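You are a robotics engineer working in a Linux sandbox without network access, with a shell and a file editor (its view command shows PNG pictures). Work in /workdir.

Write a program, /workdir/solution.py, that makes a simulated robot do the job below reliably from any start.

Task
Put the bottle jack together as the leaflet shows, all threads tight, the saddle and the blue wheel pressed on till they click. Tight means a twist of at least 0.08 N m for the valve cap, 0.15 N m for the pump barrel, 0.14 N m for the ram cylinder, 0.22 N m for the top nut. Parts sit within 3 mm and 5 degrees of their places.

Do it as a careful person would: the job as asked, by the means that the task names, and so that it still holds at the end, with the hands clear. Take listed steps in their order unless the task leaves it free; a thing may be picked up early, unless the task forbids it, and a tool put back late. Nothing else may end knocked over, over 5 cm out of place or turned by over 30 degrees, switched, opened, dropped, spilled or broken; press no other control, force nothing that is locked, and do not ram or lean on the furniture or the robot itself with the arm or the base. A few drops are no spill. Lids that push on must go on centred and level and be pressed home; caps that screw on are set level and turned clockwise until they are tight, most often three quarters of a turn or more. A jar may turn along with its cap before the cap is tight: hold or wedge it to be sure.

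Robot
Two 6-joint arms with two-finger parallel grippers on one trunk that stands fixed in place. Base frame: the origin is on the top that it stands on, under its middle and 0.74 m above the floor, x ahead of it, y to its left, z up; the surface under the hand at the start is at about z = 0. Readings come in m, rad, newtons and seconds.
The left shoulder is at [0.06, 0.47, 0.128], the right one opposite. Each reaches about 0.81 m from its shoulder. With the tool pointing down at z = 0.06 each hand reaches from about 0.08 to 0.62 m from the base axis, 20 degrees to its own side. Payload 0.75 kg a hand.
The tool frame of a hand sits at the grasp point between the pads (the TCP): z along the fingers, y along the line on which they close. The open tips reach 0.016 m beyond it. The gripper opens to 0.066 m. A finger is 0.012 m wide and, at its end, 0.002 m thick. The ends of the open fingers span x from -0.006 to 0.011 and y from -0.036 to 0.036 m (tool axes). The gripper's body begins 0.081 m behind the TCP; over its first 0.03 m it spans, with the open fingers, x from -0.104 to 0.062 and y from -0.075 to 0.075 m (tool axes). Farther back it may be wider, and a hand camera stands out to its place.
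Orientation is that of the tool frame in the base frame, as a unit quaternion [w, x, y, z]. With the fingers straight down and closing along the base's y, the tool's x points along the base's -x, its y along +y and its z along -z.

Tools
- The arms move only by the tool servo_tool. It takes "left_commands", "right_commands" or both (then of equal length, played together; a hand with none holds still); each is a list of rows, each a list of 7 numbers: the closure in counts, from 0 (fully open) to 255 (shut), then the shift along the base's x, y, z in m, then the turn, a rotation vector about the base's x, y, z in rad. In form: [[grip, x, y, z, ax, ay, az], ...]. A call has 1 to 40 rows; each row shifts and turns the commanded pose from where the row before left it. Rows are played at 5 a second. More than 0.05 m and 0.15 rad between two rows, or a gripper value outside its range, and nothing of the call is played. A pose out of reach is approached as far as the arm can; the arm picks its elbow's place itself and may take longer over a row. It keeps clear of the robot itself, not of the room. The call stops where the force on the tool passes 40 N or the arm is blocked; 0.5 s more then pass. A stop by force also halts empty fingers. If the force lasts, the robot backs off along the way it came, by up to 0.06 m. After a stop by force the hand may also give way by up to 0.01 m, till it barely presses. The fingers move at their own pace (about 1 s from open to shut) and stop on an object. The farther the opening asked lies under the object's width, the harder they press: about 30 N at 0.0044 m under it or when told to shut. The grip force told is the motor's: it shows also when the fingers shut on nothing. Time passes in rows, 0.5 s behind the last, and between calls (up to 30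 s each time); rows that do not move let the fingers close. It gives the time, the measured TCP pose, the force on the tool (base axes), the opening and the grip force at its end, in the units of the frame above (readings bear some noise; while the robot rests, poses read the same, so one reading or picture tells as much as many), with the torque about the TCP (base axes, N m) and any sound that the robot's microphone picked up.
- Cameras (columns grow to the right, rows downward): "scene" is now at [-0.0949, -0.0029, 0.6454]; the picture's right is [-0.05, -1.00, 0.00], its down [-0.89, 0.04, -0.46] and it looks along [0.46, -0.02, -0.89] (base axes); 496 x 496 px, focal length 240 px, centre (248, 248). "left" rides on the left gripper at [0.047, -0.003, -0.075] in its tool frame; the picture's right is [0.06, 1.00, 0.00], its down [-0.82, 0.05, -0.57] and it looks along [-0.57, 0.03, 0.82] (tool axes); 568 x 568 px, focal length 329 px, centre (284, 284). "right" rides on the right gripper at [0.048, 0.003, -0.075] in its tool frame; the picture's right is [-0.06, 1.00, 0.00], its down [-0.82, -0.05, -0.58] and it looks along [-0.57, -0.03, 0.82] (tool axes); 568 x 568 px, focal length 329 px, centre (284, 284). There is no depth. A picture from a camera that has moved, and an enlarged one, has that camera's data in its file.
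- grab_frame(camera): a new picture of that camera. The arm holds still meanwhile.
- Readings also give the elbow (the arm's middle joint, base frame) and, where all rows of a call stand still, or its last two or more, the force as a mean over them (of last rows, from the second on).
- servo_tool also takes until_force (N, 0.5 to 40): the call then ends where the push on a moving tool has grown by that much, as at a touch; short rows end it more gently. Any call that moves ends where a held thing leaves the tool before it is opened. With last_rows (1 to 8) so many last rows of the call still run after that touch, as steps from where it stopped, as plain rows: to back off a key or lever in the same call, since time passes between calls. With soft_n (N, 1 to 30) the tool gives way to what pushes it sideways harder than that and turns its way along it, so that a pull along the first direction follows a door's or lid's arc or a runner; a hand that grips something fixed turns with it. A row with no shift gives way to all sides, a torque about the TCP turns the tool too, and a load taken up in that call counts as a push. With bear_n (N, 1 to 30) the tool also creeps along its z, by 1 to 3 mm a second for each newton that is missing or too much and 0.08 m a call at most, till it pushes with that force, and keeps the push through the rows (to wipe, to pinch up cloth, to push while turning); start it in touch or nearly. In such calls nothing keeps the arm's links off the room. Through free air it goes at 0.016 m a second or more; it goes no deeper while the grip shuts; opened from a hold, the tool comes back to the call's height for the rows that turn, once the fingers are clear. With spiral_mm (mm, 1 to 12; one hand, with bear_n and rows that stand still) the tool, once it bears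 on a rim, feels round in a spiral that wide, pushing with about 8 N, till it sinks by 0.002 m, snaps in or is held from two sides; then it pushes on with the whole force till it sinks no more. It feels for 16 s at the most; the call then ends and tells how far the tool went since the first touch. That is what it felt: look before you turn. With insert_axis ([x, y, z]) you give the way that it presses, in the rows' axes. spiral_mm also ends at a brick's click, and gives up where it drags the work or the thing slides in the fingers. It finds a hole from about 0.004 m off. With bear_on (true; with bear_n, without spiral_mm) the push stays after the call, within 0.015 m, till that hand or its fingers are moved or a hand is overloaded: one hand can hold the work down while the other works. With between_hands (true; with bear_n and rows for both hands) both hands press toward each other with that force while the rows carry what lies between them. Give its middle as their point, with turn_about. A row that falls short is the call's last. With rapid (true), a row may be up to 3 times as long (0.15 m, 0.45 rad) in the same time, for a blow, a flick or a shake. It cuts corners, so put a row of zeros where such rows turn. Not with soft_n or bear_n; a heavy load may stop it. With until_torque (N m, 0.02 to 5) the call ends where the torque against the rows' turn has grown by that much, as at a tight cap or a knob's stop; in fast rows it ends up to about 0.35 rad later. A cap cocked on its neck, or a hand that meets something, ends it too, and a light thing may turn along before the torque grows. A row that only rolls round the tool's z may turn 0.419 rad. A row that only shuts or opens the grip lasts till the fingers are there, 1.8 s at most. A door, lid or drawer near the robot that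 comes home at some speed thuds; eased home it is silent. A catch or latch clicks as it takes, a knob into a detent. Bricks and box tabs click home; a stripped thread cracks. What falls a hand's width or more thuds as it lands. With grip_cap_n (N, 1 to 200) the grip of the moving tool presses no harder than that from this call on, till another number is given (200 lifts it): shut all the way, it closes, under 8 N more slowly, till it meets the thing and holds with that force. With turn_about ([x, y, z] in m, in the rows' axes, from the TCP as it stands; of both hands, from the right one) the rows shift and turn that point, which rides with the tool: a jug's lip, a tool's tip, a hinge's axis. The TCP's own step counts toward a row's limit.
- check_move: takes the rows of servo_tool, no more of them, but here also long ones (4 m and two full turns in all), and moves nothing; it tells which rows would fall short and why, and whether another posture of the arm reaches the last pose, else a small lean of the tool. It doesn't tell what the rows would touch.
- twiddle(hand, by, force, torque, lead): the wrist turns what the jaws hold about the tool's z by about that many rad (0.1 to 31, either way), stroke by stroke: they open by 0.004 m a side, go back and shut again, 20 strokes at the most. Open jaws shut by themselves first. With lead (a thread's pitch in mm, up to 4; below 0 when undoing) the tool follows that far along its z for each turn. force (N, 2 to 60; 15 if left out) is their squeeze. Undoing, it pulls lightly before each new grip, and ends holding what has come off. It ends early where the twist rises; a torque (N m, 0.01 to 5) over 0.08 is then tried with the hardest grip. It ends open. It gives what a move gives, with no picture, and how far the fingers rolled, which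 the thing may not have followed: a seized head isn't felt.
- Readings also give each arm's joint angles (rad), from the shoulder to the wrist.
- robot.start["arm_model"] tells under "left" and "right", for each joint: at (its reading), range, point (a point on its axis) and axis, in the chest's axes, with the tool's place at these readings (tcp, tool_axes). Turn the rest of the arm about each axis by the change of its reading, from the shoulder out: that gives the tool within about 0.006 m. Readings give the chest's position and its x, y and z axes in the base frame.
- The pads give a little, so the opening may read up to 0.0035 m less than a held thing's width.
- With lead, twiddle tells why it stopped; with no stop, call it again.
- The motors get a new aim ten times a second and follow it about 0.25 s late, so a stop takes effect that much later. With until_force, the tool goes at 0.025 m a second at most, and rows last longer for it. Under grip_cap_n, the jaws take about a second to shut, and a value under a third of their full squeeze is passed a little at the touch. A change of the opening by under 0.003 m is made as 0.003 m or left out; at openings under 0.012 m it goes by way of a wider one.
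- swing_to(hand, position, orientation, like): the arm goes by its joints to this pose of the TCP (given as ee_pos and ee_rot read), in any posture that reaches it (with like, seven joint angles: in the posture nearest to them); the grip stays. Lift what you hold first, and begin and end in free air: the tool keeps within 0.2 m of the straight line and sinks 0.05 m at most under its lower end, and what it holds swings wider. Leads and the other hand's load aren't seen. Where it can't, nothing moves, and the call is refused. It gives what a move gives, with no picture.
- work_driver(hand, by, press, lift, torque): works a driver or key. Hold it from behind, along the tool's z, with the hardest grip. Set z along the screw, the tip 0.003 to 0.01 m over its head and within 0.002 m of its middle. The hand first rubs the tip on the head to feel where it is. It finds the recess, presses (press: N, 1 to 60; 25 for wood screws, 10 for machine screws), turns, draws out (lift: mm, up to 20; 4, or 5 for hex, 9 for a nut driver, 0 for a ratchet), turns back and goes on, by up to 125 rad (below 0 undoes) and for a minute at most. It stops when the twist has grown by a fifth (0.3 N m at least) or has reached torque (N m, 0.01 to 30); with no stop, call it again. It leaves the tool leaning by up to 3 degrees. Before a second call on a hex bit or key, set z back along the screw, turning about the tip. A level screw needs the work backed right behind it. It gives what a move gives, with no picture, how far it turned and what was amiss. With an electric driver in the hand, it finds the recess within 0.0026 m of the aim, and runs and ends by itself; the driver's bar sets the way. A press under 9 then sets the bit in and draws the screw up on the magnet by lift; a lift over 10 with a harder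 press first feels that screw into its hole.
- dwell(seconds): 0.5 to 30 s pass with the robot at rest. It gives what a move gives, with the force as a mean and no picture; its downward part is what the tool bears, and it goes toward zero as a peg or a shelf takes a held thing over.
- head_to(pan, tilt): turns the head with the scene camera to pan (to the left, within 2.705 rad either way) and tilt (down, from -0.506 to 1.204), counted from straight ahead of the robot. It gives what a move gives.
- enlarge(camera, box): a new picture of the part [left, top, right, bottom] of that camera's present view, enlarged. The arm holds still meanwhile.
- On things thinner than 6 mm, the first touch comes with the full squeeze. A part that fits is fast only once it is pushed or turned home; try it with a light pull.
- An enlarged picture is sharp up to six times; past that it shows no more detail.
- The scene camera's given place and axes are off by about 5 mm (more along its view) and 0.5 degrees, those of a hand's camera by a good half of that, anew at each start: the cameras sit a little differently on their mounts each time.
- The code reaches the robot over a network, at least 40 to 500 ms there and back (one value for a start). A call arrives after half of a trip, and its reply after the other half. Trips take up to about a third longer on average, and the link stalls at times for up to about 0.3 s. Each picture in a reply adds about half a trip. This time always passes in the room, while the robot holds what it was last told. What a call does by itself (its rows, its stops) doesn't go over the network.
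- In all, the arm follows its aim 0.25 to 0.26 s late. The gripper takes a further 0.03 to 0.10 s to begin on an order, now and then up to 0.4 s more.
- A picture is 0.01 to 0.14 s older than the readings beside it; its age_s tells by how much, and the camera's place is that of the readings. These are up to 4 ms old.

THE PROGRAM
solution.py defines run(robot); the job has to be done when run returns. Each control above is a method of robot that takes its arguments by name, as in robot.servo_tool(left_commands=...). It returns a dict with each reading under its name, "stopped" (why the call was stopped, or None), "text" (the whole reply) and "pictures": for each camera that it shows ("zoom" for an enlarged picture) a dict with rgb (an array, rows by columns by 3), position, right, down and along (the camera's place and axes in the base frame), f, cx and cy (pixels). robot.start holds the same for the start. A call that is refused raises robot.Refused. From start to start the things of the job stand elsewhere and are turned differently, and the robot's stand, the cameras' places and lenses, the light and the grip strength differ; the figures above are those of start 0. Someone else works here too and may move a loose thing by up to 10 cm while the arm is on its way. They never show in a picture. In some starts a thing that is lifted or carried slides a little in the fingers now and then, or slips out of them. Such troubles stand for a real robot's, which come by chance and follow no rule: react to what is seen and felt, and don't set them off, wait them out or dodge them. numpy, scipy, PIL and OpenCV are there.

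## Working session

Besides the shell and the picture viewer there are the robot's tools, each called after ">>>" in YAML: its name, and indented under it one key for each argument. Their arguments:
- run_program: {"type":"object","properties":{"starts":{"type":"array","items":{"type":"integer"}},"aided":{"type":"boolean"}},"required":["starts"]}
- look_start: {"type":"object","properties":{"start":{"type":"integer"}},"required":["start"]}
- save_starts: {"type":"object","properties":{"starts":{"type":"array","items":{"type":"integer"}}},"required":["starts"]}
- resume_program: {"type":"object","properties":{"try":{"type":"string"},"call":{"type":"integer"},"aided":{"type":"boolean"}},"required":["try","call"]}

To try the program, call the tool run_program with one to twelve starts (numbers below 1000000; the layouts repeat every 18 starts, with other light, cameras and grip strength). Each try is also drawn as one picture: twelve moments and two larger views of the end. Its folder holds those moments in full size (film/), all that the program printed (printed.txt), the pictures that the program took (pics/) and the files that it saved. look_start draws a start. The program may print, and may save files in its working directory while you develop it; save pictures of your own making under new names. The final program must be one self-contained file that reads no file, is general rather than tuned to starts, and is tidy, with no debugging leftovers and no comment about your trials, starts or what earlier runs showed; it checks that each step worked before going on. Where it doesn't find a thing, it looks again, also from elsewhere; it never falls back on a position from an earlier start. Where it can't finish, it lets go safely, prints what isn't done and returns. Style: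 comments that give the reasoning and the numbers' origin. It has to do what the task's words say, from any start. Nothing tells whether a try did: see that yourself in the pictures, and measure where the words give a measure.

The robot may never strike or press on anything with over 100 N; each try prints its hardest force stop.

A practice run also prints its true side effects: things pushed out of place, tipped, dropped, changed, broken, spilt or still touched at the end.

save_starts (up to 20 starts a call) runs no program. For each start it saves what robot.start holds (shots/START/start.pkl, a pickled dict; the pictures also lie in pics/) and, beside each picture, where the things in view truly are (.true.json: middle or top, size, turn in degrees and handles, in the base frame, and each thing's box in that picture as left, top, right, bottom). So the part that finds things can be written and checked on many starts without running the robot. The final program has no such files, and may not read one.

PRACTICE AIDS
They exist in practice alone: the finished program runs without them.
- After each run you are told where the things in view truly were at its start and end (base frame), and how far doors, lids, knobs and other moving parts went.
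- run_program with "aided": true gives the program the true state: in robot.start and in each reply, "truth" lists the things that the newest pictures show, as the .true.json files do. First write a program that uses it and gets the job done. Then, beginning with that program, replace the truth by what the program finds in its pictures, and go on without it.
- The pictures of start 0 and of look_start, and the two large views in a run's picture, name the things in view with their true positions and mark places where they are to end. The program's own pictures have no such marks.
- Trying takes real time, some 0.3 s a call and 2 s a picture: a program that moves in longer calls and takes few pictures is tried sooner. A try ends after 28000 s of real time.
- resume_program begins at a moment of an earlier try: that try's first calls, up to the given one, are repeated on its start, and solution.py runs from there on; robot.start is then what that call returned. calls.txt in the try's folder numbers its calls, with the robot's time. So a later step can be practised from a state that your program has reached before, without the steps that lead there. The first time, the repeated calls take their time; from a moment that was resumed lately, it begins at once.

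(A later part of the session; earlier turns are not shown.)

```bash
cd /workdir/dev; cat m1_geometry.py m2_parts.py
```

```text
import functools
import itertools

import cv2
import numpy as np
from scipy.optimize import least_squares, linear_sum_assignment
from scipy.spatial.transform import Rotation

MM = 1e-3
DEG = np.pi / 180
X, Y, Z = np.eye(3)


# ---------------------------------------------------------------- rigid motions

def turn(vector):
    """The rotation matrix of a rotation vector."""
    return cv2.Rodrigues(np.asarray(vector, float).reshape(3, 1))[0]


def turn_of(matrix):
    """The rotation vector of a rotation matrix."""
    return Rotation.from_matrix(matrix[:3, :3]).as_rotvec()


def pose(at=(0, 0, 0), rot=None):
    """A 4 x 4 pose from a place and a rotation (vector or matrix)."""
    T = np.eye(4)
    T[:3, 3] = at
    if rot is not None:
        T[:3, :3] = rot if np.ndim(rot) == 2 else turn(rot)
    return T


def inv(T):
    return pose(-T[:3, :3].T @ T[:3, 3], T[:3, :3].T)


def carry(T, points):
    return np.asarray(points, float) @ T[:3, :3].T + T[:3, 3]


def shifted(T, by):
    """The pose moved along the axes that it is given in."""
    return pose(T[:3, 3] + by, T[:3, :3])


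def nudged(T, step):
    """The pose moved by step[:3] and turned by step[3:], in its own axes."""
    return T @ pose(step[:3], step[3:])


def step_between(A, B):
    """The step that nudges A to B."""
    D = inv(A) @ B
    return np.r_[D[:3, 3], turn_of(D)]


def step_map(frame):
    """The matrix that turns a small step of a body into the step of a frame fixed in it."""
    back = frame[:3, :3].T
    return np.block([[back, back @ np.cross(np.eye(3), frame[:3, 3]).T], [np.zeros((3, 3)), back]])


def unit(v):
    v = np.asarray(v, float)
    return v / np.maximum(np.linalg.norm(v, axis=-1, keepdims=True), 1e-12)


def swing(a, b):
    """The smallest rotation that takes direction a to direction b."""
    axis = np.cross(a, b)
    return turn(unit(axis) * np.arctan2(np.linalg.norm(axis), np.dot(a, b)))


def between(A, B, share):
    """The pose that share of the way from A to B, on a straight line."""
    return pose(A[:3, 3] + share * (B[:3, 3] - A[:3, 3]), A[:3, :3] @ turn(share * turn_of(inv(A) @ B)))


def yaw_of(T):
    return np.arctan2(T[1, 0], T[0, 0])


def wrap(angle):
    return (angle + np.pi) % (2 * np.pi) - np.pi


# ---------------------------------------------------------------- solids

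EDGE_STEP = 1.5 * MM   # spacing of the points that stand for an edge


def line_points(a, b):
    n = int(np.clip(np.linalg.norm(b - a) / EDGE_STEP, 1, 40))
    return a + ((np.arange(n) + 0.5) / n)[:, None] * (b - a), np.tile(unit(b - a), (n, 1))


class Lathe:
    """A turned solid. Its outline is a list of (radius, height) in mm that runs
    outward along the underside, up the outside and inward along the top."""

    def __init__(self, stuff, outline, at=(0, 0, 0), rot=None):
        self.stuff = stuff
        self.T = pose(np.array(at) * MM, rot)
        self.outline = o = np.array(outline, float) * MM
        self.r0, self.z0 = o[:-1].T
        self.dr, self.dz = np.diff(o, axis=0).T
        low, high = o[:, 1].min(), o[:, 1].max()
        self.centre = carry(self.T, [0, 0, (low + high) / 2])
        self.radius = np.hypot(o[:, 0].max(), (high - low) / 2)
        points, tangents = [], []
        for r, z in (o[:-1] if np.allclose(o[0], o[-1]) else o):
            if r > 0:
                n = int(np.clip(2 * np.pi * r / EDGE_STEP, 24, 72))
                c, s = np.cos(np.arange(n) * 2 * np.pi / n), np.sin(np.arange(n) * 2 * np.pi / n)
                points.append(np.c_[r * c, r * s, np.full(n, z)])
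                tangents.append(np.c_[-s, c, np.zeros(n)])
        self.points = carry(self.T, np.vstack(points))
        self.tangents = np.vstack(tangents) @ self.T[:3, :3].T

    def placed(self, T):
        T = T @ self.T
        return Lathe(self.stuff, self.outline / MM, T[:3, 3] / MM, T[:3, :3])

    def edges(self, eye):
        """Its circles, and the lines along which sight from the eye grazes its walls."""
        e = carry(inv(self.T), eye)
        away, side = np.hypot(e[0], e[1]), np.arctan2(e[1], e[0])
        points, tangents = [self.points], [self.tangents]
        for r0, z0, dr, dz in zip(self.r0, self.z0, self.dr, self.dz):
            if dz > 1.4 * MM and abs(r0 + dr / dz * (e[2] - z0)) < away:
                half = np.arccos((r0 + dr / dz * (e[2] - z0)) / away)
                for a in (side - half, side + half):
                    u = np.array([np.cos(a), np.sin(a), 0])
                    p, t = line_points(*carry(self.T, [u * r0 + Z * z0, u * (r0 + dr) + Z * (z0 + dz)]))
                    points.append(p)
                    tangents.append(t)
        return np.vstack(points), np.vstack(tangents)

    def hit(self, eye, rays):
        """How far each ray goes till it meets the solid, and the normal there."""
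        o, d = carry(inv(self.T), eye), rays @ self.T[:3, :3]
        dx, dy, dz = d.T[:, :, None]
        flat = np.abs(self.dz) < 1e-9
        slope = self.dr / np.where(flat, 1, self.dz)
        r_eye = self.r0 + slope * (o[2] - self.z0)
        a = dx * dx + dy * dy - (slope * dz) ** 2
        b = o[0] * dx + o[1] * dy - r_eye * slope * dz
        c = o[0] ** 2 + o[1] ** 2 - r_eye ** 2
        with np.errstate(all="ignore"):
            root = np.sqrt(b * b - a * c)
            t = np.where(flat, (self.z0 - o[2]) / dz, np.stack([(-b - root) / a, (-b + root) / a]))
            share = np.where(flat, (np.hypot(o[0] + t * dx, o[1] + t * dy) - self.r0) / self.dr,
                             (o[2] + t * dz - self.z0) / self.dz)
            t = np.where((share >= 0) & (share <= 1) & (t > 0), t, np.inf).min(axis=0)
        k = t.argmin(axis=1)
        t = t[np.arange(len(t)), k]
        outward = unit((o + np.where(np.isfinite(t), t, 0)[:, None] * d) * [1, 1, 0])
        return t, unit(outward * self.dz[k, None] - Z * self.dr[k, None]) @ self.T[:3, :3].T

    def gaps(self, points):
        """How far points are from the cylinder that holds the solid."""
        p = carry(inv(self.T), points)
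        (_, low), (radius, high) = self.outline.min(axis=0), self.outline.max(axis=0)
        out, up = np.hypot(p[:, 0], p[:, 1]) - radius, np.maximum(low - p[:, 2], p[:, 2] - high)
        return np.where((out > 0) & (up > 0), np.hypot(out, up), np.maximum(out, up))

    def skin(self, spacing):
        """Points all over that cylinder's wall."""
        (_, low), (radius, high) = self.outline.min(axis=0), self.outline.max(axis=0)
        angles = np.linspace(0, 2 * np.pi, max(8, int(2 * np.pi * radius / spacing)), endpoint=False)
        return carry(self.T, [(radius * np.cos(a), radius * np.sin(a), z) for a in angles
                              for z in np.linspace(low, high, int((high - low) / spacing) + 2)])


class Block:
    """A convex solid between two polygons with as many corners each (mm)."""

    def __init__(self, stuff, lower, upper):
        self.stuff = stuff
        lower, upper = np.array(lower, float) * MM, np.array(upper, float) * MM
        self.corners = np.vstack([lower, upper])
        self.centre = self.corners.mean(axis=0)
        self.radius = np.linalg.norm(self.corners - self.centre, axis=1).max()
        after, above = np.roll(lower, -1, axis=0), np.roll(upper, -1, axis=0)
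        walls = unit(np.cross(above - lower, upper - after))
        ends = [unit(np.cross(p[len(p) // 3] - p[0], p[2 * len(p) // 3] - p[0])) for p in (lower, upper)]
        on = np.vstack([(lower + after + upper + above) / 4, lower[:1], upper[:1]])
        normals = np.vstack([walls, ends])
        self.normals = normals * np.sign(np.sum(normals * (on - self.centre), axis=1))[:, None]
        self.offsets = np.sum(self.normals * on, axis=1)
        walls = self.normals[:-2]
        sharp = np.sum(walls * np.roll(walls, 1, axis=0), axis=1) < np.cos(35 * DEG)
        lines = [*zip(lower, after), *zip(upper, above), *zip(lower[sharp], upper[sharp])]
        self.points, self.tangents = map(np.vstack, zip(*(line_points(a, b) for a, b in lines)))

    def placed(self, T):
        return Block(self.stuff, *np.split(carry(T, self.corners) / MM, 2))

    def edges(self, eye):
        return self.points, self.tangents

    def hit(self, eye, rays):
        rate = rays @ self.normals.T
        with np.errstate(all="ignore"):
            t = (self.offsets - self.normals @ eye) / rate
        enter = np.where(rate < 0, t, -np.inf)
        near, far = enter.max(axis=1), np.where(rate >= 0, t, np.inf).min(axis=1)
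        return np.where((near < far) & (near > 0), near, np.inf), self.normals[enter.argmax(axis=1)]

    def gaps(self, points):
        """How far points are from the solid, at least."""
        return (points @ self.normals.T - self.offsets).max(axis=1)

    def skin(self, spacing):
        """Points all over its walls."""
        lower, upper = np.split(self.corners, 2)
        points = []
        for share in np.linspace(0, 1, int(np.linalg.norm(upper - lower, axis=1).max() / spacing) + 2):
            ring = lower + share * (upper - lower)
            points += [np.linspace(a, b, int(np.linalg.norm(b - a) / spacing) + 1, endpoint=False)
                       for a, b in zip(ring, np.roll(ring, -1, axis=0))]
        return np.vstack(points)


def prism(stuff, polygon, z0, z1):
    return Block(stuff, [(x, y, z0) for x, y in polygon], [(x, y, z1) for x, y in polygon])


def box(stuff, x0, x1, y0, y1, z0, z1):
    return prism(stuff, [(x0, y0), (x1, y0), (x1, y1), (x0, y1)], z0, z1)


def rounded(half_x, half_y, radius):
    """A rectangle with round corners."""
    return [(sx * (half_x - radius) + radius * np.cos(a), sy * (half_y - radius) + radius * np.sin(a))
            for k, (sx, sy) in enumerate([(1, 1), (-1, 1), (-1, -1), (1, -1)])
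            for a in (k + np.linspace(0, 1, 5)) * np.pi / 2]


def cast(bodies, rays):
    """What rays from the origin meet first among bodies, a list of (solids, pose):
    the distance, the body's number (-1 for none), the stuff and the normal."""
    far, owner = np.full(len(rays), np.inf), np.full(len(rays), -1)
    stuff, normal = np.zeros(len(rays), int), np.zeros((len(rays), 3))
    for number, (solids, T) in enumerate(bodies):
        eye, local = inv(T)[:3, 3], rays @ T[:3, :3]
        for solid in solids:
            to = solid.centre - eye
            close = np.flatnonzero(to @ to - (local @ to) ** 2 < 1.01 * solid.radius ** 2)
            if len(close):
                t, n = solid.hit(eye, local[close])
                first = t < far[close]
                k = close[first]
                far[k], owner[k], stuff[k], normal[k] = t[first], number, solid.stuff, n[first] @ T[:3, :3].T
    return far, owner, stuff, normal


# ---------------------------------------------------------------- the parts
# All sizes are in mm, measured in enlarged camera pictures. A round part has its own z along its
# axis, pointing away from the place that it goes into, and its origin in the end that goes first.

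TABLE, RED, STEEL, BLACK, BRASS, BLUE, COPPER, PAPER, FINGER = range(9)

PLATE = 17.0
PORTS = [(-67, 29), (-67, -29)]
RING, STUD, WHEEL_STUD = (-27, 0), (65, 0), (55, -33)
PIVOT = (23, 0, 92)
FORK = 14.4   # half the outer width of the fork
RACK = [("seal", (0, 0, 0)), ("seal", (-80, 0, 0)), ("washer", (58, -17, 0))]


def rod(stuff, radius, z0, z1, chamfer=0.0, at=(0, 0, 0), rot=None):
    top = [(radius, z1 - chamfer), (radius - chamfer, z1)] if chamfer else [(radius, z1)]
    return Lathe(stuff, [(0, z0), (radius, z0), *top, (0, z1)], at, rot)


def tube(stuff, inner, outer, z0, z1, at=(0, 0, 0)):
    return Lathe(stuff, [(inner, z0), (outer, z0), (outer, z1), (inner, z1), (inner, z0)], at)


def spot(radius, at, rot=None):
    """A hole, drawn as a dark disc."""
    return Lathe(BLACK, [(radius, 0.05), (0, 0.05)], at, rot)


def base_solids():
    edge, top = rounded(86.7, 46.7, 11.7), rounded(85.7, 45.7, 10.7)
    solids = [prism(RED, edge, 0, PLATE - 1),
              Block(RED, [(*p, PLATE - 1) for p in edge], [(*p, PLATE) for p in top]),
              box(RED, 10.4, 33.6, -FORK, FORK, PLATE, 81.1), box(RED, 10.4, 12, -9.1, 9.1, 81.1, 96.4),
              tube(STEEL, 16.45, 21.5, PLATE, 28.2, (*RING, 0)),
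              rod(STEEL, 6.9, PLATE, 29.8, at=(*STUD, 0)), spot(1.8, (*STUD, 29.8)),
              rod(RED, 8, PLATE, 21.3, at=(*WHEEL_STUD, 0)), rod(STEEL, 4, 21.3, 31.7, at=(*WHEEL_STUD, 0))]
    for side, port in zip((1, -1), PORTS):
        solids += [rod(RED, 12.9, PLATE, 22.1, at=(*port, 0)), tube(STEEL, 6.3, 10.35, 22.1, 30.7, (*port, 0)),
                   box(RED, 10.4, 33.6, *sorted((side * 9.1, side * FORK)), 81.1, 100.7),
                   spot(4.2, (PIVOT[0], side * FORK, PIVOT[2]), -side * X * np.pi / 2),
                   spot(4.2, (PIVOT[0], side * 9.1, PIVOT[2]), side * X * np.pi / 2)]
    return solids


def polygon(n, radius):
    return [(radius * np.cos(a), radius * np.sin(a)) for a in np.arange(n) * 2 * np.pi / n]


def hole(radius, at, rot=None):
    """A hole in a black part."""
    return Lathe(TABLE, [(radius, 0.05), (0, 0.05)], at, rot)


SHAPE = {
    "base": base_solids(),
    "valve": [rod(BRASS, 6, 0.4, 10.2), rod(BLACK, 6.05, 10.2, 12.2), rod(BRASS, 6, 12.2, 23.6, 1)],
    "cap": [Lathe(STEEL, [(0, 21), (10.6, 21), (10.6, 0), (14.4, 0), (14.4, 23.5), (12.9, 25), (0, 25)])],
    "washer": [tube(COPPER, 7.4, 13.9, 0.2, 2.2)],
    "barrel": [tube(STEEL, 7.2, 12.8, 0.2, 13), tube(STEEL, 5.4, 12.8, 13, 35.8), tube(STEEL, 5.4, 8, 35.8, 40.8)],
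    "seal": [tube(BLACK, 22, 27.25, 0.5, 4.5)],
    "cylinder": [tube(STEEL, 11.6, 16, 0.6, 114.4)],
    "ram": [rod(STEEL, 11, 0, 136.4, 1), rod(STEEL, 6, 136.4, 146, 1)],
    "tank": [tube(RED, 22, 25.45, 0.4, 25), tube(BRASS, 22, 25.45, 25, 59), tube(RED, 22, 25.45, 59, 80),
             tube(RED, 16.6, 25.45, 80, 84.5), tube(RED, 16.6, 20.5, 84.5, 89.5)],
    "nut": [tube(STEEL, 16.4, 27.2, 0.2, 3.5), prism(STEEL, polygon(6, 26.7), 3.5, 25.9), spot(11.6, (0, 0, 25.9))],
    "wheel": [rod(BLUE, 12.4, 0, 16.6)],
    "saddle": [rod(BLACK, 15.9, 0, 16, 1.4)],
    "spring": [tube(BLACK, 9, 11.2, 0.4, 19.4)],
    "plunger": [rod(STEEL, 5, 0.3, 35.6), rod(STEEL, 12.4, 35.6, 41.7, 0.8)],
    "lever": [box(BLACK, -8.7, 8.7, -7.9, 7.9, 0, 69), rod(BLACK, 9.4, 69, 107), hole(6.5, (0, 0, 107)),
              hole(4.5, (0, 7.9, 9), -X * np.pi / 2), hole(4.5, (0, -7.9, 9), X * np.pi / 2)],
    "pin": [rod(STEEL, 3.9, 0.3, 34.3), rod(BRASS, 10.3, 34.3, 55.7)],
    "handle": [rod(STEEL, 6, 0.3, 80), rod(RED, 11.25, 80, 163.5, 1.5)],
    # The rack, about its inner seal: the board, two rails under each seal, the washer's peg and a socket.
    "rack": [box(TABLE, -112, 117, -40, 40, 0, 6), *(box(TABLE, x - 3, x + 3, -35, 35, 6, 16) for x in (-93, -67, -13, 13)),
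             rod(TABLE, 10, 6, 16, at=(58, -17, 0)), rod(TABLE, 5, 16, 23, at=(58, -17, 0)), rod(TABLE, 11, 6, 32, at=(100, 22, 0))],
    # An A3 sheet on a stand that leans back by 30 degrees.
    "leaflet": [Block(PAPER, [(0, -210, 0), (150, -210, 0), (150, 210, 0), (0, 210, 0)],
                      [(148, -210, 257), (152, -210, 257), (152, 210, 257), (148, 210, 257)])],
}


def lying(length, radius, other=None):
    """How a round part lies, with its middle over the origin and its z along x. With other, it
    rests on that radius at its own origin and on the first one at its far end."""
    other = radius if other is None else other
    slope = np.arctan2(radius - other, length)
    return pose((-length / 2 * MM, 0, other * MM), Y * (np.pi / 2 - slope))


def standing(height=0.0):
    return pose((0, 0, height * MM))


def overturned(length):
    return pose((0, 0, length * MM), X * np.pi)


# The ways in which each kind rests, each with the turn after which it looks the same (0: any).
# The first is how it is laid out for the job; the others occur after a fall.
FULL, HALF = 2 * np.pi, np.pi
RESTS = {
    "base": [(standing(), FULL)],
    "valve": [(standing(), 0), (lying(24, 6), HALF)],
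    "cap": [(standing(), 0), (lying(25, 14), FULL), (overturned(25), 0)],
    "washer": [(standing(16), 0), (standing(), 0)],
    "barrel": [(lying(41, 12.6), FULL), (standing(), 0), (overturned(41), 0)],
    "seal": [(standing(16), 0), (standing(), 0)],
    "cylinder": [(lying(115, 15.6), HALF), (standing(), 0)],
    "ram": [(standing(), 0), (lying(146, 11), FULL)],
    "tank": [(standing(), 0), (lying(90, 25), FULL), (overturned(90), 0)],
    "nut": [(standing(), FULL / 6), (overturned(26), FULL / 6)],
    "wheel": [(standing(), 0), (lying(16.6, 12), FULL), (overturned(16.6), 0)],
    "saddle": [(standing(), 0), (lying(16, 15.5), FULL), (overturned(16), 0)],
    "spring": [(standing(), 0), (lying(20, 11), HALF)],
    "plunger": [(standing(), 0), (lying(36, 12.4, 5), FULL), (overturned(42), 0)],
    "lever": [(lying(107, 9.2), FULL)],
    "pin": [(lying(56, 9.8), FULL), (overturned(56), 0)],
    "handle": [(lying(165, 11), FULL)],
}
COUNT = {kind: 2 if kind in ("valve", "cap", "seal") else 1 for kind in RESTS}


@functools.lru_cache(64)
def finger_solids(width):
    """Both fingers at an opening (mm), in the tool's axes. Each row: z, back and front x, inner and outer y from the
    half opening. The inner faces draw apart behind the tips, so the fingers pinch with their ends."""
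    sections = [(16.6, -1.7, 8.4, 0, 1.3), (-30, -18, 17.5, 4.5, 22.5), (-44, -25, 27, 5.9, 27),
                (-52, -27, 28.5, 6.7, 28), (-75, -21, 21, 7, 28)]
    solids = []
    for side in (1, -1):
        rings = [[(x, side * (width / 2 + y), z) for x, y in ((x0, y0), (x1, y0), (x1, y1), (x0, y1))]
                 for z, x0, x1, y0, y1 in sections]
        solids += [Block(FINGER, a, b) for a, b in zip(rings, rings[1:])]
    return solids


# The gripper's body, its camera, the bracket across from that, and the wrist, in the tool's axes.
PALM = [box(FINGER, -22, 22, -78, 78, -95, -72), box(FINGER, -35, 35, -75, 75, -115, -95),
        box(FINGER, 35, 62, -22, 22, -115, -70), box(FINGER, -115, -35, -32, 32, -130, -90),
        box(FINGER, -38, 38, -38, 38, -165, -115)]
```

```bash
cd /workdir/dev; cat m3_vision.py m4_find.py
```

```text
# ---------------------------------------------------------------- pictures and edges

class Picture:
    """One picture. T is the camera's pose, with x to the right, y down and z along the view."""

    def __init__(self, shot):
        self.raw = shot["rgb"]  # DEV
        self.rgb = cv2.GaussianBlur(shot["rgb"].astype(np.float32), (0, 0), 0.7)
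        self.f, self.centre = shot["f"], np.array([shot["cx"], shot["cy"]]) - 0.5
        axes = Rotation.from_matrix(np.c_[shot["right"], shot["down"], shot["along"]])
        self.T = pose(shot["position"], axes.as_matrix())
        self.size = np.array(self.rgb.shape[1::-1])
        self.hues = None

    def pixels(self, points):
        """Where points, given in the camera's axes, are in the picture."""
        return points[..., :2] / np.maximum(points[..., 2:], 1e-3) * self.f + self.centre

    def rays(self, pixels):
        flat = (np.asarray(pixels, float) - self.centre) / self.f
        return unit(np.concatenate([flat, np.ones(flat.shape[:-1] + (1,))], axis=-1))

    def inside(self, pixels, margin=3):
        return np.all((pixels > margin) & (pixels < self.size - 1 - margin), axis=-1)

    def colours(self, pixels):
        pixels = pixels.astype(np.float32)
        return cv2.remap(self.rgb, pixels[..., 0], pixels[..., 1], cv2.INTER_LINEAR,
                         borderMode=cv2.BORDER_REPLICATE)


class Outline:
    """The edges of one body that the camera should see, given what hides it."""

    def __init__(self, pic, solids, T, others=()):
        points, tangents = map(np.vstack, zip(*(s.edges(inv(T)[:3, 3]) for s in solids)))
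        seen = carry(T, points)
        at = pic.pixels(seen)
        along = pic.pixels(seen + 0.1 * MM * tangents @ T[:3, :3].T) - at
        # An edge that points at the camera has no direction in the picture.
        keep = np.flatnonzero(pic.inside(at) & (seen[:, 2] > 0.02)
                              & (np.linalg.norm(along, axis=1) > 0.2 * 0.1 * MM * pic.f / seen[:, 2]))
        at, normal = at[keep], unit(along[keep])[:, ::-1] * [1, -1]
        depth = np.linalg.norm(seen[keep], axis=1)
        aside = normal * (0.25 * MM * pic.f / depth)[:, None]
        bodies = [(solids, T), *others]
        (far0, own0, stuff0, n0), (far1, own1, stuff1, n1) = (
            cast(bodies, pic.rays(at + s * aside)) for s in (-1, 1))
        free0, free1 = far0 > depth - 2.5 * MM, far1 > depth - 2.5 * MM
        # Beside the outline of a round wall, the body itself comes well before the edge.
        visible = ((own0 == 0) & (free1 | free0 & (own1 == 0))) | ((own1 == 0) & free0)
        with np.errstate(invalid="ignore"):
            gap = np.abs(far0 - far1) > 3 * MM
        unlike = stuff0 != stuff1
        crease = np.sum(n0 * n1, axis=1) < np.cos(25 * DEG)
        use = visible & (unlike | gap | crease)
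        self.index, self.points, self.normal = keep[use], points[keep[use]], normal[use]
        self.sides = np.c_[stuff0, stuff1][use]
        # Faces of one stuff differ by shading alone, which is less sure than a change of stuff.
        self.weight = np.where(unlike, 1.0, np.where(gap, 0.6, 0.35))[use]


def contrast(pic, outline, at, reach):
    """How much of an edge there is at each step across the outline, within reach pixels.
    Shadows change brightness but hardly the hue, so a change of hue counts more."""
    steps = np.arange(-reach - 1, reach + 2)
    across = at[:, None] + steps[:, None] * outline.normal[:, None]
    along = (outline.normal[:, ::-1] * [1, -1])[:, None]
    rgb = sum(pic.colours(across + k * along) for k in (-1.2, 0, 1.2)) / 3
    change = (rgb[:, 2:] - rgb[:, :-2]) / 2
    mean = cv2.blur(rgb, (7, 1))[:, 1:-1]
    level = np.linalg.norm(mean, axis=2) + 25
    bright = np.sum(change * unit(mean), axis=2)
    hue = change - bright[..., None] * unit(mean)
    strength = np.sqrt(bright ** 2 + 6 * np.sum(hue ** 2, axis=2)) / level
    # Where red paint meets anything else, the redness must change the right way.
    sign = (outline.sides[:, 1] == RED).astype(float) - (outline.sides[:, 0] == RED)
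    redder = 4 * (hue[..., 0] - hue[..., 1]) * sign[:, None] / level
    return np.where(sign[:, None] != 0, np.clip(np.minimum(strength, redder), 0, None), strength)


def nearest_edges(strength, spread):
    """For each row the offset of the best edge, favouring near ones, and how sure it is."""
    reach = strength.shape[1] // 2
    left, mid, right = strength[:, :-2], strength[:, 1:-1], strength[:, 2:]
    steps = np.arange(1 - reach, reach)
    sure = mid / (mid + 0.04)
    merit = np.where((mid > left) & (mid >= right), sure * np.exp(-0.5 * (steps / spread) ** 2), 0)
    k = np.arange(len(mid)), merit.argmax(axis=1)
    fine = 0.5 * (left[k] - right[k]) / np.minimum(left[k] - 2 * mid[k] + right[k], -1e-9)
    return steps[k[1]] + np.clip(fine, -0.5, 0.5), np.where(merit[k] > 0, sure[k], 0) ** 2


def fit(pic, solids, T, doubt, others=(), reach=6, prior=None, axes=np.eye(4)):
    """Fit a body's pose in the camera's axes to the edges in the picture. doubt holds the standard
    deviations of its prior pose along and about axes, a frame given in its own. Gives the pose, the
    share of the outline that lies on edges, and the 6 x 6 information that the picture gave."""
    prior = T if prior is None else prior
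    change = step_map(axes)
    stiff = change.T @ np.diag(1 / np.square(doubt)) @ change
    info, share = np.zeros((6, 6)), 0.0
    for n, spread in enumerate(np.geomspace(max(reach / 2, 1.5), 1.5, 6)):
        if n % 3 == 0:
            outline = Outline(pic, solids, T, others)
            if len(outline.points) < 12:
                return T, 0.0, info
        at = pic.pixels(carry(T, outline.points))
        offset, sure = nearest_edges(contrast(pic, outline, at, int(2 * spread) + 2), spread)
        goal = np.sum(at * outline.normal, axis=1) + offset
        for _ in range(3):
            seen = carry(T, outline.points)
            miss = goal - np.sum(pic.pixels(seen) * outline.normal, axis=1)
            lever = np.c_[outline.normal, -np.sum(outline.normal * seen[:, :2], axis=1) / seen[:, 2]]
            lever = (lever * pic.f / seen[:, 2:]) @ T[:3, :3]
            J = np.c_[lever, np.cross(outline.points, lever)]
            # Neighbouring points err alike, so each counts as if it were unsure by 1.5 pixels.
            w = outline.weight * sure / (1 + (miss / (0.55 * spread)) ** 2) ** 2 / 1.5 ** 2
            info = (J.T * w) @ J
            T = nudged(T, np.linalg.solve(info + stiff, (J.T * w) @ miss + stiff @ step_between(T, prior)))
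        share = np.sum(outline.weight * np.sqrt(sure) * (np.abs(miss) < 1.3)) / np.sum(outline.weight)
    return T, share, info


def mosaic(shots):
    """One picture from enlarged parts of the same view."""
    cx, cy = max(s["cx"] for s in shots), max(s["cy"] for s in shots)
    corners = [(round(cx - s["cx"]), round(cy - s["cy"])) for s in shots]
    h, w = shots[0]["rgb"].shape[:2]
    rgb = np.zeros((max(y for _, y in corners) + h, max(x for x, _ in corners) + w, 3), np.uint8)
    for (x, y), shot in zip(corners, shots):
        rgb[y:y + h, x:x + w] = shot["rgb"]
    return Picture({**shots[0], "rgb": rgb, "cx": cx, "cy": cy})


# ---------------------------------------------------------------- finding things by colour

GREY, MIRROR, HIDDEN = STEEL, 9, 10   # what a pixel is to look like, beside the stuffs above
MAIN_HUE = {"base": RED, "tank": RED, "handle": RED, "valve": BRASS, "pin": BRASS, "washer": COPPER,
            "wheel": BLUE}


def hues(pic):
    """Each pixel's class by its hue against the table's. Shadows shift the two logarithms by under
    0.1; grey things lie 0.3 toward blue, brass 0.5 from it, and red paint 0.8 toward red."""
    if pic.hues is None:
        rgb = cv2.GaussianBlur(pic.rgb, (0, 0), 0.8) + 6
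        red, blue = np.log(rgb[..., 0] / rgb[..., 1]), np.log(rgb[..., 2] / rgb[..., 1])
        r, b, lit = red[::3, ::3], blue[::3, ::3], rgb[::3, ::3, 1] > 35
        tan = lit & (r > -0.05) & (r < 0.45) & (b < -0.12) & (b > -0.85) & (r - b > 0.22)
        if tan.sum() > 200:
            red, blue = red - np.median(r[tan]), blue - np.median(b[tan])
        label = np.full(red.shape, TABLE, np.uint8)
        label[blue - 0.5 * red > 0.17] = GREY
        label[blue < -0.3] = BRASS
        label[(red > 0.25) & (blue < 0.05 - 0.15 * red) & (red > -0.8 * blue)] = COPPER
        label[(red > 0.4) & (blue >= 0.05 - 0.15 * red)] = RED
        label[(red > 0.05) & (blue > 0.27)] = RED   # paint with a sheen on it
        label[blue - red > 1.0] = BLUE
        pic.hues = label
    return pic.hues


def looks(pic, stuff, rays, normal):
    """The class that a surface shows. Bright steel shows the grey room only where it mirrors
    something above the horizon; elsewhere it takes on the colour of what lies around it."""
    rising = (rays - 2 * np.sum(rays * normal, axis=1)[:, None] * normal) @ pic.T[2, :3] > 0.1
    look = np.where(np.isin(stuff, (BLACK, PAPER, FINGER)), GREY, stuff)
    return np.where((stuff == STEEL) & ~rising, MIRROR, look)


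class Stencil:
    """The classes that a body should show, on every step-th pixel of a box around it."""

    def __init__(self, pic, solids, T, others=()):
        seen = carry(T, np.vstack([s.points[::3] for s in solids]))
        at = pic.pixels(seen)
        self.step = max(1, int(np.sqrt(np.prod(np.ptp(at, axis=0))) / 28))
        rim = max(2, int(3 * MM * pic.f / seen[:, 2].mean() / self.step))
        self.corner = np.maximum(at.min(axis=0) // self.step - rim - 1, -40).astype(int)
        end = np.minimum(at.max(axis=0) // self.step + rim + 2, pic.size // self.step + 40).astype(int)
        end = np.maximum(end, self.corner + 1)
        grid = np.stack(np.meshgrid(*map(np.arange, self.corner, end)), axis=-1) * self.step
        rays = pic.rays(grid.reshape(-1, 2))
        _, owner, stuff, normal = cast([(solids, T), *others], rays)
        self.look = np.where(owner > 0, HIDDEN, looks(pic, stuff, rays, normal)).reshape(grid.shape[:2])
        self.body = (owner == 0).reshape(grid.shape[:2])
        grown = cv2.dilate(self.body.astype(np.uint8), np.ones((2 * rim + 1,) * 2, np.uint8)) > 0
        self.rim = grown & (owner < 0).reshape(grid.shape[:2])

    def scores(self, label, reach):
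        """For each shift within reach steps: the share of the body that shows its colour, less the
        share of its surroundings that shows one of its colours too."""
        small = label[::self.step, ::self.step]
        pad = reach + 42
        small = cv2.copyMakeBorder(small, pad, pad, pad, pad, cv2.BORDER_CONSTANT, value=HIDDEN)
        (x, y), (h, w) = self.corner + pad - reach, self.look.shape
        window = small[y:y + h + 2 * reach, x:x + w + 2 * reach]
        sure = self.body & (self.look != MIRROR) & (self.look != TABLE)
        total = np.zeros((2 * reach + 1,) * 2, np.float32)
        if sure.sum() < 8 or window.shape != (h + 2 * reach, w + 2 * reach):
            return total
        for hue in np.unique(self.look[sure]):
            share = np.mean(self.look[sure] == hue)
            weight = (sure & (self.look == hue)) / sure.sum() - min(1, 3 * share) * self.rim / max(self.rim.sum(), 1)
            shows = (window == hue) | ((window == COPPER) & (hue == RED))   # red that mirrors the table
            total += cv2.matchTemplate(shows.astype(np.float32), weight.astype(np.float32), cv2.TM_CCORR)
        return total


def on_plane(pic, pixel, height):
    """The place at that height which a pixel shows."""
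    ray = pic.rays(pixel) @ pic.T[:3, :3].T
    return pic.T[:3, 3] + ray * (height - pic.T[2, 3]) / np.minimum(ray[..., 2:], -0.05)


def middle(solids):
    points = np.vstack([s.points for s in solids])
    return (points.min(axis=0) + points.max(axis=0)) / 2


def best_shift(pic, solids, T, reach, others=()):
    """The pixel, within reach of where the middle of a body is expected, at which its colours are
    best shown, and the score there. T is in the camera's axes."""
    stencil = Stencil(pic, solids, T, others)
    steps = int(reach / stencil.step) + 1
    scores = stencil.scores(hues(pic), steps)
    row, column = np.unravel_index(scores.argmax(), scores.shape)
    return scores[row, column], pic.pixels(carry(T, middle(solids))) + (np.array([column, row]) - steps) * stencil.step


def match(pic, solids, T, reach, others=()):
    """Slide a body over the table, by up to reach pixels, to where its colours are. Gives the
    score and the pose; T is in the base frame."""
    score, pixel = best_shift(pic, solids, inv(pic.T) @ T, reach, others)
    centre = carry(T, middle(solids))
    return score, shifted(T, on_plane(pic, pixel, centre[2]) - centre)


def settle(pic, solids, T, others=(), reach=4, slack=0.3 * MM):
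    """Fit a body that rests on the table to the picture's edges. Gives its pose, which still
    rests as it did, and a score of up to 1 from its colours and edges."""
    centre = carry(T, middle(solids))
    frame = pose(centre)
    doubt = [5 * MM, 5 * MM, slack, 0.002, 0.002, 0.1]
    found, share, _ = fit(pic, solids, inv(pic.T) @ T, doubt, others, reach, axes=inv(T) @ frame)
    colour = Stencil(pic, solids, found, others).scores(hues(pic), 0)[0, 0]
    moved = pic.T @ found @ inv(T) @ frame
    level = pose([*moved[:2, 3], centre[2]], Z * yaw_of(moved)) @ inv(frame) @ T
    return level, (colour + min(share / 0.75, 1)) / 2


def patches(pic, hue, free):
    """The patches of one class where free allows, as (middle pixel, half size in pixels, area in m^2)."""
    mask = cv2.morphologyEx(((hues(pic) == hue) & free).astype(np.uint8), cv2.MORPH_OPEN, np.ones((2, 2)))
    mask = cv2.morphologyEx(mask, cv2.MORPH_CLOSE, np.ones((5, 5)))
    _, _, stats, centres = cv2.connectedComponentsWithStats(mask)
    found = []
    for (x, y, w, h, area), centre in zip(stats[1:], centres[1:]):
        scale = np.linalg.norm(on_plane(pic, centre, 0.015) - pic.T[:3, 3]) / pic.f
        if area * scale ** 2 > 50 * MM ** 2:
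            found.append((centre, max(w, h) / 2, area * scale ** 2))
    return found


def sightings(pic, kind, rests, free, others=()):
    """Where a thing of that kind could be in the picture, as a list of (score, pose)."""
    solids, hue = SHAPE[kind], MAIN_HUE.get(kind, GREY)
    found = []
    for pixel, half, area in patches(pic, hue, free):
        for rest, period in rests:
            marked = [s for s in solids if s.stuff == hue] or solids
            centre = carry(rest, middle(marked))
            if hue == GREY and rest[2, 2] > 0.9:
                centre[2] = carry(rest, 2 * middle(solids) * Z)[2]
            length = np.ptp(carry(rest, np.vstack([s.points for s in solids]))[:, :2], axis=0).max()
            trials = []
            for yaw in np.arange(0, period, max(6 * DEG, min(20 * DEG, 0.018 / length))) if period else [0]:
                T = pose(on_plane(pic, pixel, centre[2]), Z * yaw) @ pose(-centre) @ rest
                if not trials:
                    shown = Stencil(pic, solids, inv(pic.T) @ T)
                    scale = np.linalg.norm(carry(T, middle(marked)) - pic.T[:3, 3]) / pic.f * shown.step
                    if area < 0.3 * np.sum(shown.look == hue) * scale ** 2:
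                        break
                trials.append(match(pic, solids, T, half + 4))
            trials.sort(key=lambda trial: -trial[0])
            kept = []
            for score, T in trials:
                if score > max(0.35, trials[0][0] - 0.15) and all(np.linalg.norm(turn_of(inv(T) @ K)) > 0.5 for K in kept):
                    kept.append(T)
            for T in kept[:3]:
                T = match(pic, solids, T, 4)[1]
                T, score = settle(pic, solids, T, others, reach=8)
                found.append((score, T))
    return sorted(found, key=lambda sighting: -sighting[0])


def find_leaflet(pic):
    """The leaflet's foot is a straight notch in the table as seen from above: paper behind it,
    table before it and beside its ends. Gives the score, of up to 1, and the pose."""
    cell = 4 * MM
    xs, ys = np.arange(0.25, 0.8, cell), np.arange(-0.6, 0.6, cell)
    grid = np.stack([*np.meshgrid(xs, ys, indexing="ij"), np.zeros((len(xs), len(ys)))], axis=-1)
    notch = np.zeros((20, 131), np.float32)
    notch[:5, 13:-13], notch[5:10, 13:-13] = 1 / 525, -1 / 525
    notch[10:, :13] = notch[10:, -13:] = 1 / 260
    notch[10:, 13:26] = notch[10:, -26:-13] = -1 / 260
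    best = (0, None)
    for yaw in np.arange(-15, 15.1, 1) * DEG:
        at = pic.pixels(carry(inv(pic.T) @ pose(rot=Z * yaw), grid)).astype(np.float32)
        table = cv2.remap((hues(pic) == TABLE).astype(np.float32), at[..., 0], at[..., 1], cv2.INTER_LINEAR)
        scores = cv2.matchTemplate(table, notch, cv2.TM_CCORR) / 2
        i, j = np.unravel_index(scores.argmax(), scores.shape)
        if scores[i, j] > best[0]:
            best = scores[i, j], pose(rot=Z * yaw) @ pose((xs[i + 5] - cell / 2, ys[j + 65], 0))
    return best


def open_table(pic, bodies=()):
    """The pixels that show a place within the arms' reach and are not covered by one of the bodies."""
    step = 4
    grid = np.stack(np.meshgrid(*(np.arange(0, n + step, step) for n in pic.size)), axis=-1)
    x, y, _ = np.moveaxis(on_plane(pic, grid, 0), -1, 0)
    free = (x > -0.08) & (x < 0.72) & (np.abs(y) < 0.6)
    owner = cast([(solids, inv(pic.T) @ T) for solids, T in bodies], pic.rays(grid[free]))[1]
    free[free] = owner < 0
    free = cv2.erode(free.astype(np.uint8), np.ones((3, 3)), borderValue=1)
    return np.kron(free, np.ones((step, step), np.uint8))[2:pic.size[1] + 2, 2:pic.size[0] + 2] > 0
```

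```bash
cd /workdir/dev; cat m5_arm.py m6_room.py
```

```text
# ---------------------------------------------------------------- the arms
# Lengths and ranges are those of robot.start["arm_model"]. Angles about a link's own length count
# the same way round for both arms here; the left arm reads them with the other sign.

SHOULDER = {"left": np.array([0.06, 0.47, 0.128]), "right": np.array([0.06, -0.47, 0.128])}
UPPER_ARM, FOREARM, HAND = np.array([0.06, 0, 0.3]), 0.3, 0.1997
CRANK = np.arctan2(UPPER_ARM[0], UPPER_ARM[2])
# The ranges less what the joints may be misread by. Elbow and wrist also stay clear of being
# straight, where a small step of the tool would take a large one of the joints.
LOWEST = np.array([-2.9, -1.7, CRANK + 0.4, -2.9, 0.3, -2.9])
HIGHEST = np.array([2.9, 1.12, 2.9, 2.9, 2.08, 2.9])
DOWN = turn(Y * np.pi)   # the tool's axes when it points straight down


def links(side, q):
    """The elbow, the wrist and the tool's pose at these joint angles."""
    upper = turn(Z * q[0]) @ turn(Y * q[1])
    lower = upper @ turn(Y * q[2])
    tool = lower @ turn(Z * q[3]) @ turn(Y * q[4]) @ turn(Z * q[5])
    elbow = SHOULDER[side] + upper @ UPPER_ARM
    wrist = elbow + lower[:, 2] * FOREARM
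    return elbow, wrist, pose(wrist + tool[:, 2] * HAND, tool)


def tool_at(side, q):
    return links(side, q)[2]


def joints_for(side, T):
    """The joint angles for a pose of the tool, with the elbow up. Out of reach, the elbow is straight."""
    x, y, z = T[:3, 3] - T[:3, 2] * HAND - SHOULDER[side]
    upper = np.linalg.norm(UPPER_ARM)
    bend = np.arccos(np.clip((x * x + y * y + z * z - upper ** 2 - FOREARM ** 2) / (2 * upper * FOREARM), -1, 1))
    lift = np.arctan2(np.hypot(x, y), z) - np.arctan2(FOREARM * np.sin(bend), upper + FOREARM * np.cos(bend))
    waist = np.arctan2(y, x)
    R = (turn(Z * waist) @ turn(Y * (lift + bend))).T @ T[:3, :3]
    return np.array([waist, lift - CRANK, bend + CRANK, np.arctan2(R[1, 2], R[0, 2]),
                     np.arccos(np.clip(R[2, 2], -1, 1)), np.arctan2(R[2, 1], -R[2, 0])])


def leeway(q):
    """How far the joints are from their bounds; negative beyond them."""
    return min(np.min(q - LOWEST), np.min(HIGHEST - q))


def along(side, A, B, step=5 * MM):
    """Joint angles along the straight way from one pose of the tool to another."""
    n = int(max(np.linalg.norm(B[:3, 3] - A[:3, 3]) / step, np.linalg.norm(turn_of(inv(A) @ B)) / 0.1)) + 1
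    return [joints_for(side, between(A, B, k / n)) for k in range(n + 1)]


def row_between(A, B):
    return np.r_[B[:3, 3] - A[:3, 3], turn_of(B[:3, :3] @ A[:3, :3].T)]


OPEN = 66 * MM
# By how much its aim must lead a joint before it slides, from small steps to and fro.
STICTION = np.array([3.5, 12, 9, 2.5, 4.5, 2.5]) * 1e-3


class Arm:
    """One arm. Its joints are misread by constant offsets, and its camera is mounted a little
    otherwise than told; once both are known, q and T are its true angles and the tool's true pose."""

    def __init__(self, robot, side):
        self.robot, self.side = robot, side
        self.offsets = np.zeros(6)
        self.lead = np.zeros(6)   # how far each joint's aim is from where it would rest without friction
        self.closure = 0
        self.load = None          # the thing in the fingers, and its pose in the tool's axes
        self.note(robot.start)
        self.told_mount = inv(self.T) @ Picture(robot.start["pictures"][side]).T
        self.mount = self.told_mount

    def note(self, reply):
        w, *xyz = reply[self.side + "_ee_rot"]
        self.read = joints_for(self.side, pose(reply[self.side + "_ee_pos"], Rotation.from_quat([*xyz, w]).as_matrix()))
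        self.width = reply[self.side + "_width"]
        self.force = np.array(reply.get(self.side + "_mean force", reply[self.side + "_force"]))
        return reply

    @property
    def q(self):
        return self.read + self.offsets

    @property
    def T(self):
        return tool_at(self.side, self.q)

    def as_read(self, q):
        return tool_at(self.side, q - self.offsets)

    def look(self, box=None):
        """A picture from the hand's camera, or of a part of its view, with the camera's true pose."""
        if box is None:
            pic = Picture(self.robot.grab_frame(camera=self.side)["pictures"][self.side])
        else:
            pic = Picture(self.robot.enlarge(camera=self.side, box=box)["pictures"]["zoom"])
        pic.read = joints_for(self.side, pic.T @ inv(self.told_mount))
        pic.T = tool_at(self.side, pic.read + self.offsets) @ self.mount
        return pic

    def in_view(self, load=True):
        """The fingers and what they hold, as bodies in the camera's axes."""
        bodies = [(finger_solids(round(self.width / MM)), inv(self.mount))]
        if load and self.load:
            bodies.append((SHAPE[self.load[0].kind], inv(self.mount) @ self.load[1]))
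        return bodies

    def play(self, steps, **options):
        """Play rows of shifts and turns, in as many calls as it takes, unless one is stopped."""
        rows = [[int(self.closure), *map(float, step)] for step in steps]
        for first in range(0, len(rows), 40):
            reply = self.note(self.robot.servo_tool(**{self.side + "_commands": rows[first:first + 40]}, **options))
            if reply["stopped"]:
                break
        return reply

    def follow(self, way, speed=0.03, **options):
        """Go by a list of joint angles, starting and ending gently. speed is in m a row; the tool
        turns by 4 rad for each m of that, which keeps under the 0.15 rad that a row may have."""
        way = np.array([self.q, *way])
        fine = np.vstack([np.linspace(a, b, int(np.abs(b - a).max() / 0.02) + 1, endpoint=False)
                          for a, b in zip(way, way[1:])] + [way[-1]])
        poses = [self.as_read(q) for q in fine]
        steps = np.array([row_between(a, b) for a, b in zip(poses, poses[1:])])
        done = np.r_[0, np.cumsum(np.maximum(np.linalg.norm(steps[:, :3], axis=1),
                                             np.linalg.norm(steps[:, 3:], axis=1) / 4) + 1e-9)]
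        count = int(done[-1] / speed) + 1
        pace = np.convolve(np.ones(count), np.ones(min(count, 3)))
        marks = np.r_[0, np.cumsum(pace)] / pace.sum() * done[-1]
        stops = np.array([np.interp(marks, done, joint) for joint in fine.T]).T
        poses = [self.as_read(q) for q in stops]
        steps = [row_between(a, b) for a, b in zip(poses, poses[1:])]
        reply = self.play(steps, **options)
        for change in np.diff(stops, axis=0):
            self.lead = np.clip(self.lead + change, -STICTION, STICTION)
        return reply

    def step_to(self, T, **options):
        """One short step to a pose, aiming each joint that is to move ahead by its stiction."""
        change = joints_for(self.side, T) - self.q
        lead = 0.8 * STICTION * np.clip(change / 0.004, -1, 1)
        aim, before = change + lead - self.lead, self.read
        row = row_between(self.as_read(self.q), self.as_read(self.q + aim))
        count = int(max(np.linalg.norm(row[:3]) / 0.015, np.linalg.norm(row[3:]) / 0.08)) + 1
        reply = self.play([row / count] * count, **options)
        self.lead = np.clip(self.lead + aim - (self.read - before), -STICTION, STICTION)
        return reply

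    def settle_at(self, T, within=1.0 * MM, point=(0, 0, 0.015), tries=6):
        """Step toward a pose until a point that rides with the tool is where it should be."""
        for _ in range(tries):
            if self.off(T, point) < within:
                return True
            self.step_to(T)
        return self.off(T, point) < within

    def off(self, T, point):
        """How far the tool is from a pose; a degree counts like a millimetre."""
        return max(np.linalg.norm(carry(self.T, point) - carry(T, point)),
                   np.linalg.norm(turn_of(inv(T) @ self.T)) * MM / DEG)

    def open_to(self, width):
        """Set the opening for the rows to come."""
        self.closure = round(255 * np.clip(1 - width / OPEN, 0, 1))

    def grip(self, width, **options):
        self.open_to(width)
        return self.play([np.zeros(6)], **options)


# ---------------------------------------------------------------- keeping clear

def link_solid(a, b, radius):
    length = np.linalg.norm(b - a)
    return rod(FINGER, radius, -30, length / MM + 30, at=a / MM, rot=swing(Z, (b - a) / length))


def arm_bodies(side, q, width=OPEN):
    elbow, wrist, T = links(side, q)
    return [(PALM + finger_solids(round(width / MM)), T),
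            ([link_solid(SHOULDER[side], elbow, 60), link_solid(elbow, wrist, 40)], np.eye(4))]


# The mast with its foot, and the arms' pedestals.
STAND = [rod(FINGER, 52, 0, 40), box(FINGER, -200, 32, -32, 32, 0, 700),
         *(rod(FINGER, 112, 0, 45, at=(60, y, 0)) for y in (470, -470)),
         *(rod(FINGER, 75, 0, 170, at=(60, y, 0)) for y in (470, -470))]


@functools.lru_cache(64)
def hand_skin(width):
    """Points on the hand in the tool's axes, each with the room that it wants beyond that of the tips."""
    points = np.vstack([s.skin((3.5 if k % 4 == 0 else 8) * MM) for k, s in enumerate(finger_solids(width))]
                       + [s.skin(12 * MM) for s in PALM])
    return points, np.interp(points[:, 2], [-0.08, 0.0], [4 * MM, 0])


class Room:
    """What an arm must keep clear of: the table, the robot's stand and a list of bodies."""

    def __init__(self, side, bodies):
        self.side = side
        self.solids = [(solid, inv(T)) for solids, T in [(STAND, np.eye(4)), *bodies] for solid in solids]
        self.centres = np.array([carry(inv(back), solid.centre) for solid, back in self.solids])
        self.radii = np.array([solid.radius for solid, _ in self.solids])

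    def gap(self, points, wants=0.0, enough=0.04, table=True):
        """The least distance of points from anything, less what each wants; at most enough."""
        wants = np.broadcast_to(wants, len(points))
        least = min(enough, np.min(points[:, 2] - wants)) if table else enough
        low, high = (points - wants[:, None]).min(axis=0), (points + wants[:, None]).max(axis=0)
        away = np.linalg.norm(self.centres - np.clip(self.centres, low, high), axis=1) - self.radii
        for k in np.argsort(away):
            if away[k] > max(least, 0):
                break
            solid, back = self.solids[k]
            least = min(least, np.min(solid.gaps(carry(back, points)) - wants))
        return least

    def clearance(self, q, width, load=None, enough=0.04, tips=True):
        """How much room the arm has at these joint angles. load holds points that ride with the tool."""
        elbow, wrist, T = links(self.side, q)
        points, wants = hand_skin(round(width / MM))
        if not tips:
            points, wants = points[points[:, 2] < 0], wants[points[:, 2] < 0]
        points = carry(T, points)
        least = self.gap(points, wants, enough)
        least = self.gap(np.linspace(elbow, wrist, 8), 0.045, least)
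        if load is not None:
            least = self.gap(carry(T, load), 0, least)
        # With the wrist bent far, the bracket on the hand can meet the arm's own forearm.
        # That needs no margin, so its gap counts tenfold.
        back = unit(elbow - wrist)
        nearest = wrist + np.maximum((points - wrist) @ back, 0.105)[:, None] * back
        least = min(least, 10 * (np.linalg.norm(points - nearest, axis=1).min() - 0.045))
        return least

    def way(self, start, goal, width, load=None, margin=0.025):
        """Joint angles that lead from start to goal through free air, or None. Two trees of free
        steps grow toward each other from the ends. Near an end that has less room than the margin,
        so much less is asked."""
        ends = [(q, min(self.clearance(q, width, load), margin) - 1.5 * MM) for q in (start, goal)]
        # How far the hand gets by a radian of each joint, roughly.
        lever = np.array([0.5, 0.5, 0.4, 0.2, 0.25, 0.1])

        def free(a, b):
            count = int(np.linalg.norm((b - a) * lever) / 0.012) + 1
            for k in sorted(range(1, count + 1), key=lambda k: -(k & -k)):
                q = a + (b - a) * k / count
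                need = min(margin, *(room + 0.15 * np.linalg.norm((q - end) * lever) for end, room in ends))
                if self.clearance(q, width, load, need) < need:
                    return False
            return True

        if free(start, goal):
            return [goal]
        chance = np.random.default_rng(0)
        trees = [[(start, None)], [(goal, None)]]
        for n in range(600):
            mine, other = trees[n % 2], trees[1 - n % 2]
            centre = between(tool_at(self.side, mine[0][0]), tool_at(self.side, other[0][0]), chance.random() ** 2)
            spread = 0.03 + n * 0.0004
            q = joints_for(self.side, shifted(centre, chance.normal(size=3) * spread + Z * 2 * spread))
            q = np.clip(q + chance.normal(size=6) * spread * [0, 1, 1, 2, 4, 4], LOWEST, HIGHEST)
            nodes = [min(tree, key=lambda node: np.linalg.norm((node[0] - q) * lever)) for tree in (mine, other)]
            if free(nodes[0][0], q):
                mine.append((q, nodes[0]))
                if free(nodes[1][0], q):
                    way = [q]
                    for node in nodes:
                        way.reverse()
                        while node:
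                            way.append(node[0])
                            node = node[1]
                    return self.shortened(way if n % 2 == 0 else way[::-1], free)[1:]
        return None

    @staticmethod
    def shortened(way, free):
        """Cut the corners of a way where there is room."""
        for _ in range(2):
            way = [p for a, b in zip(way, way[1:]) for p in (a, (a + b) / 2)] + [way[-1]]
            short, k = [way[0]], 0
            while k < len(way) - 1:
                k = next((j for j in range(len(way) - 1, k + 1, -1) if free(way[k], way[j])), k + 1)
                short.append(way[k])
            way = short
        return way
```

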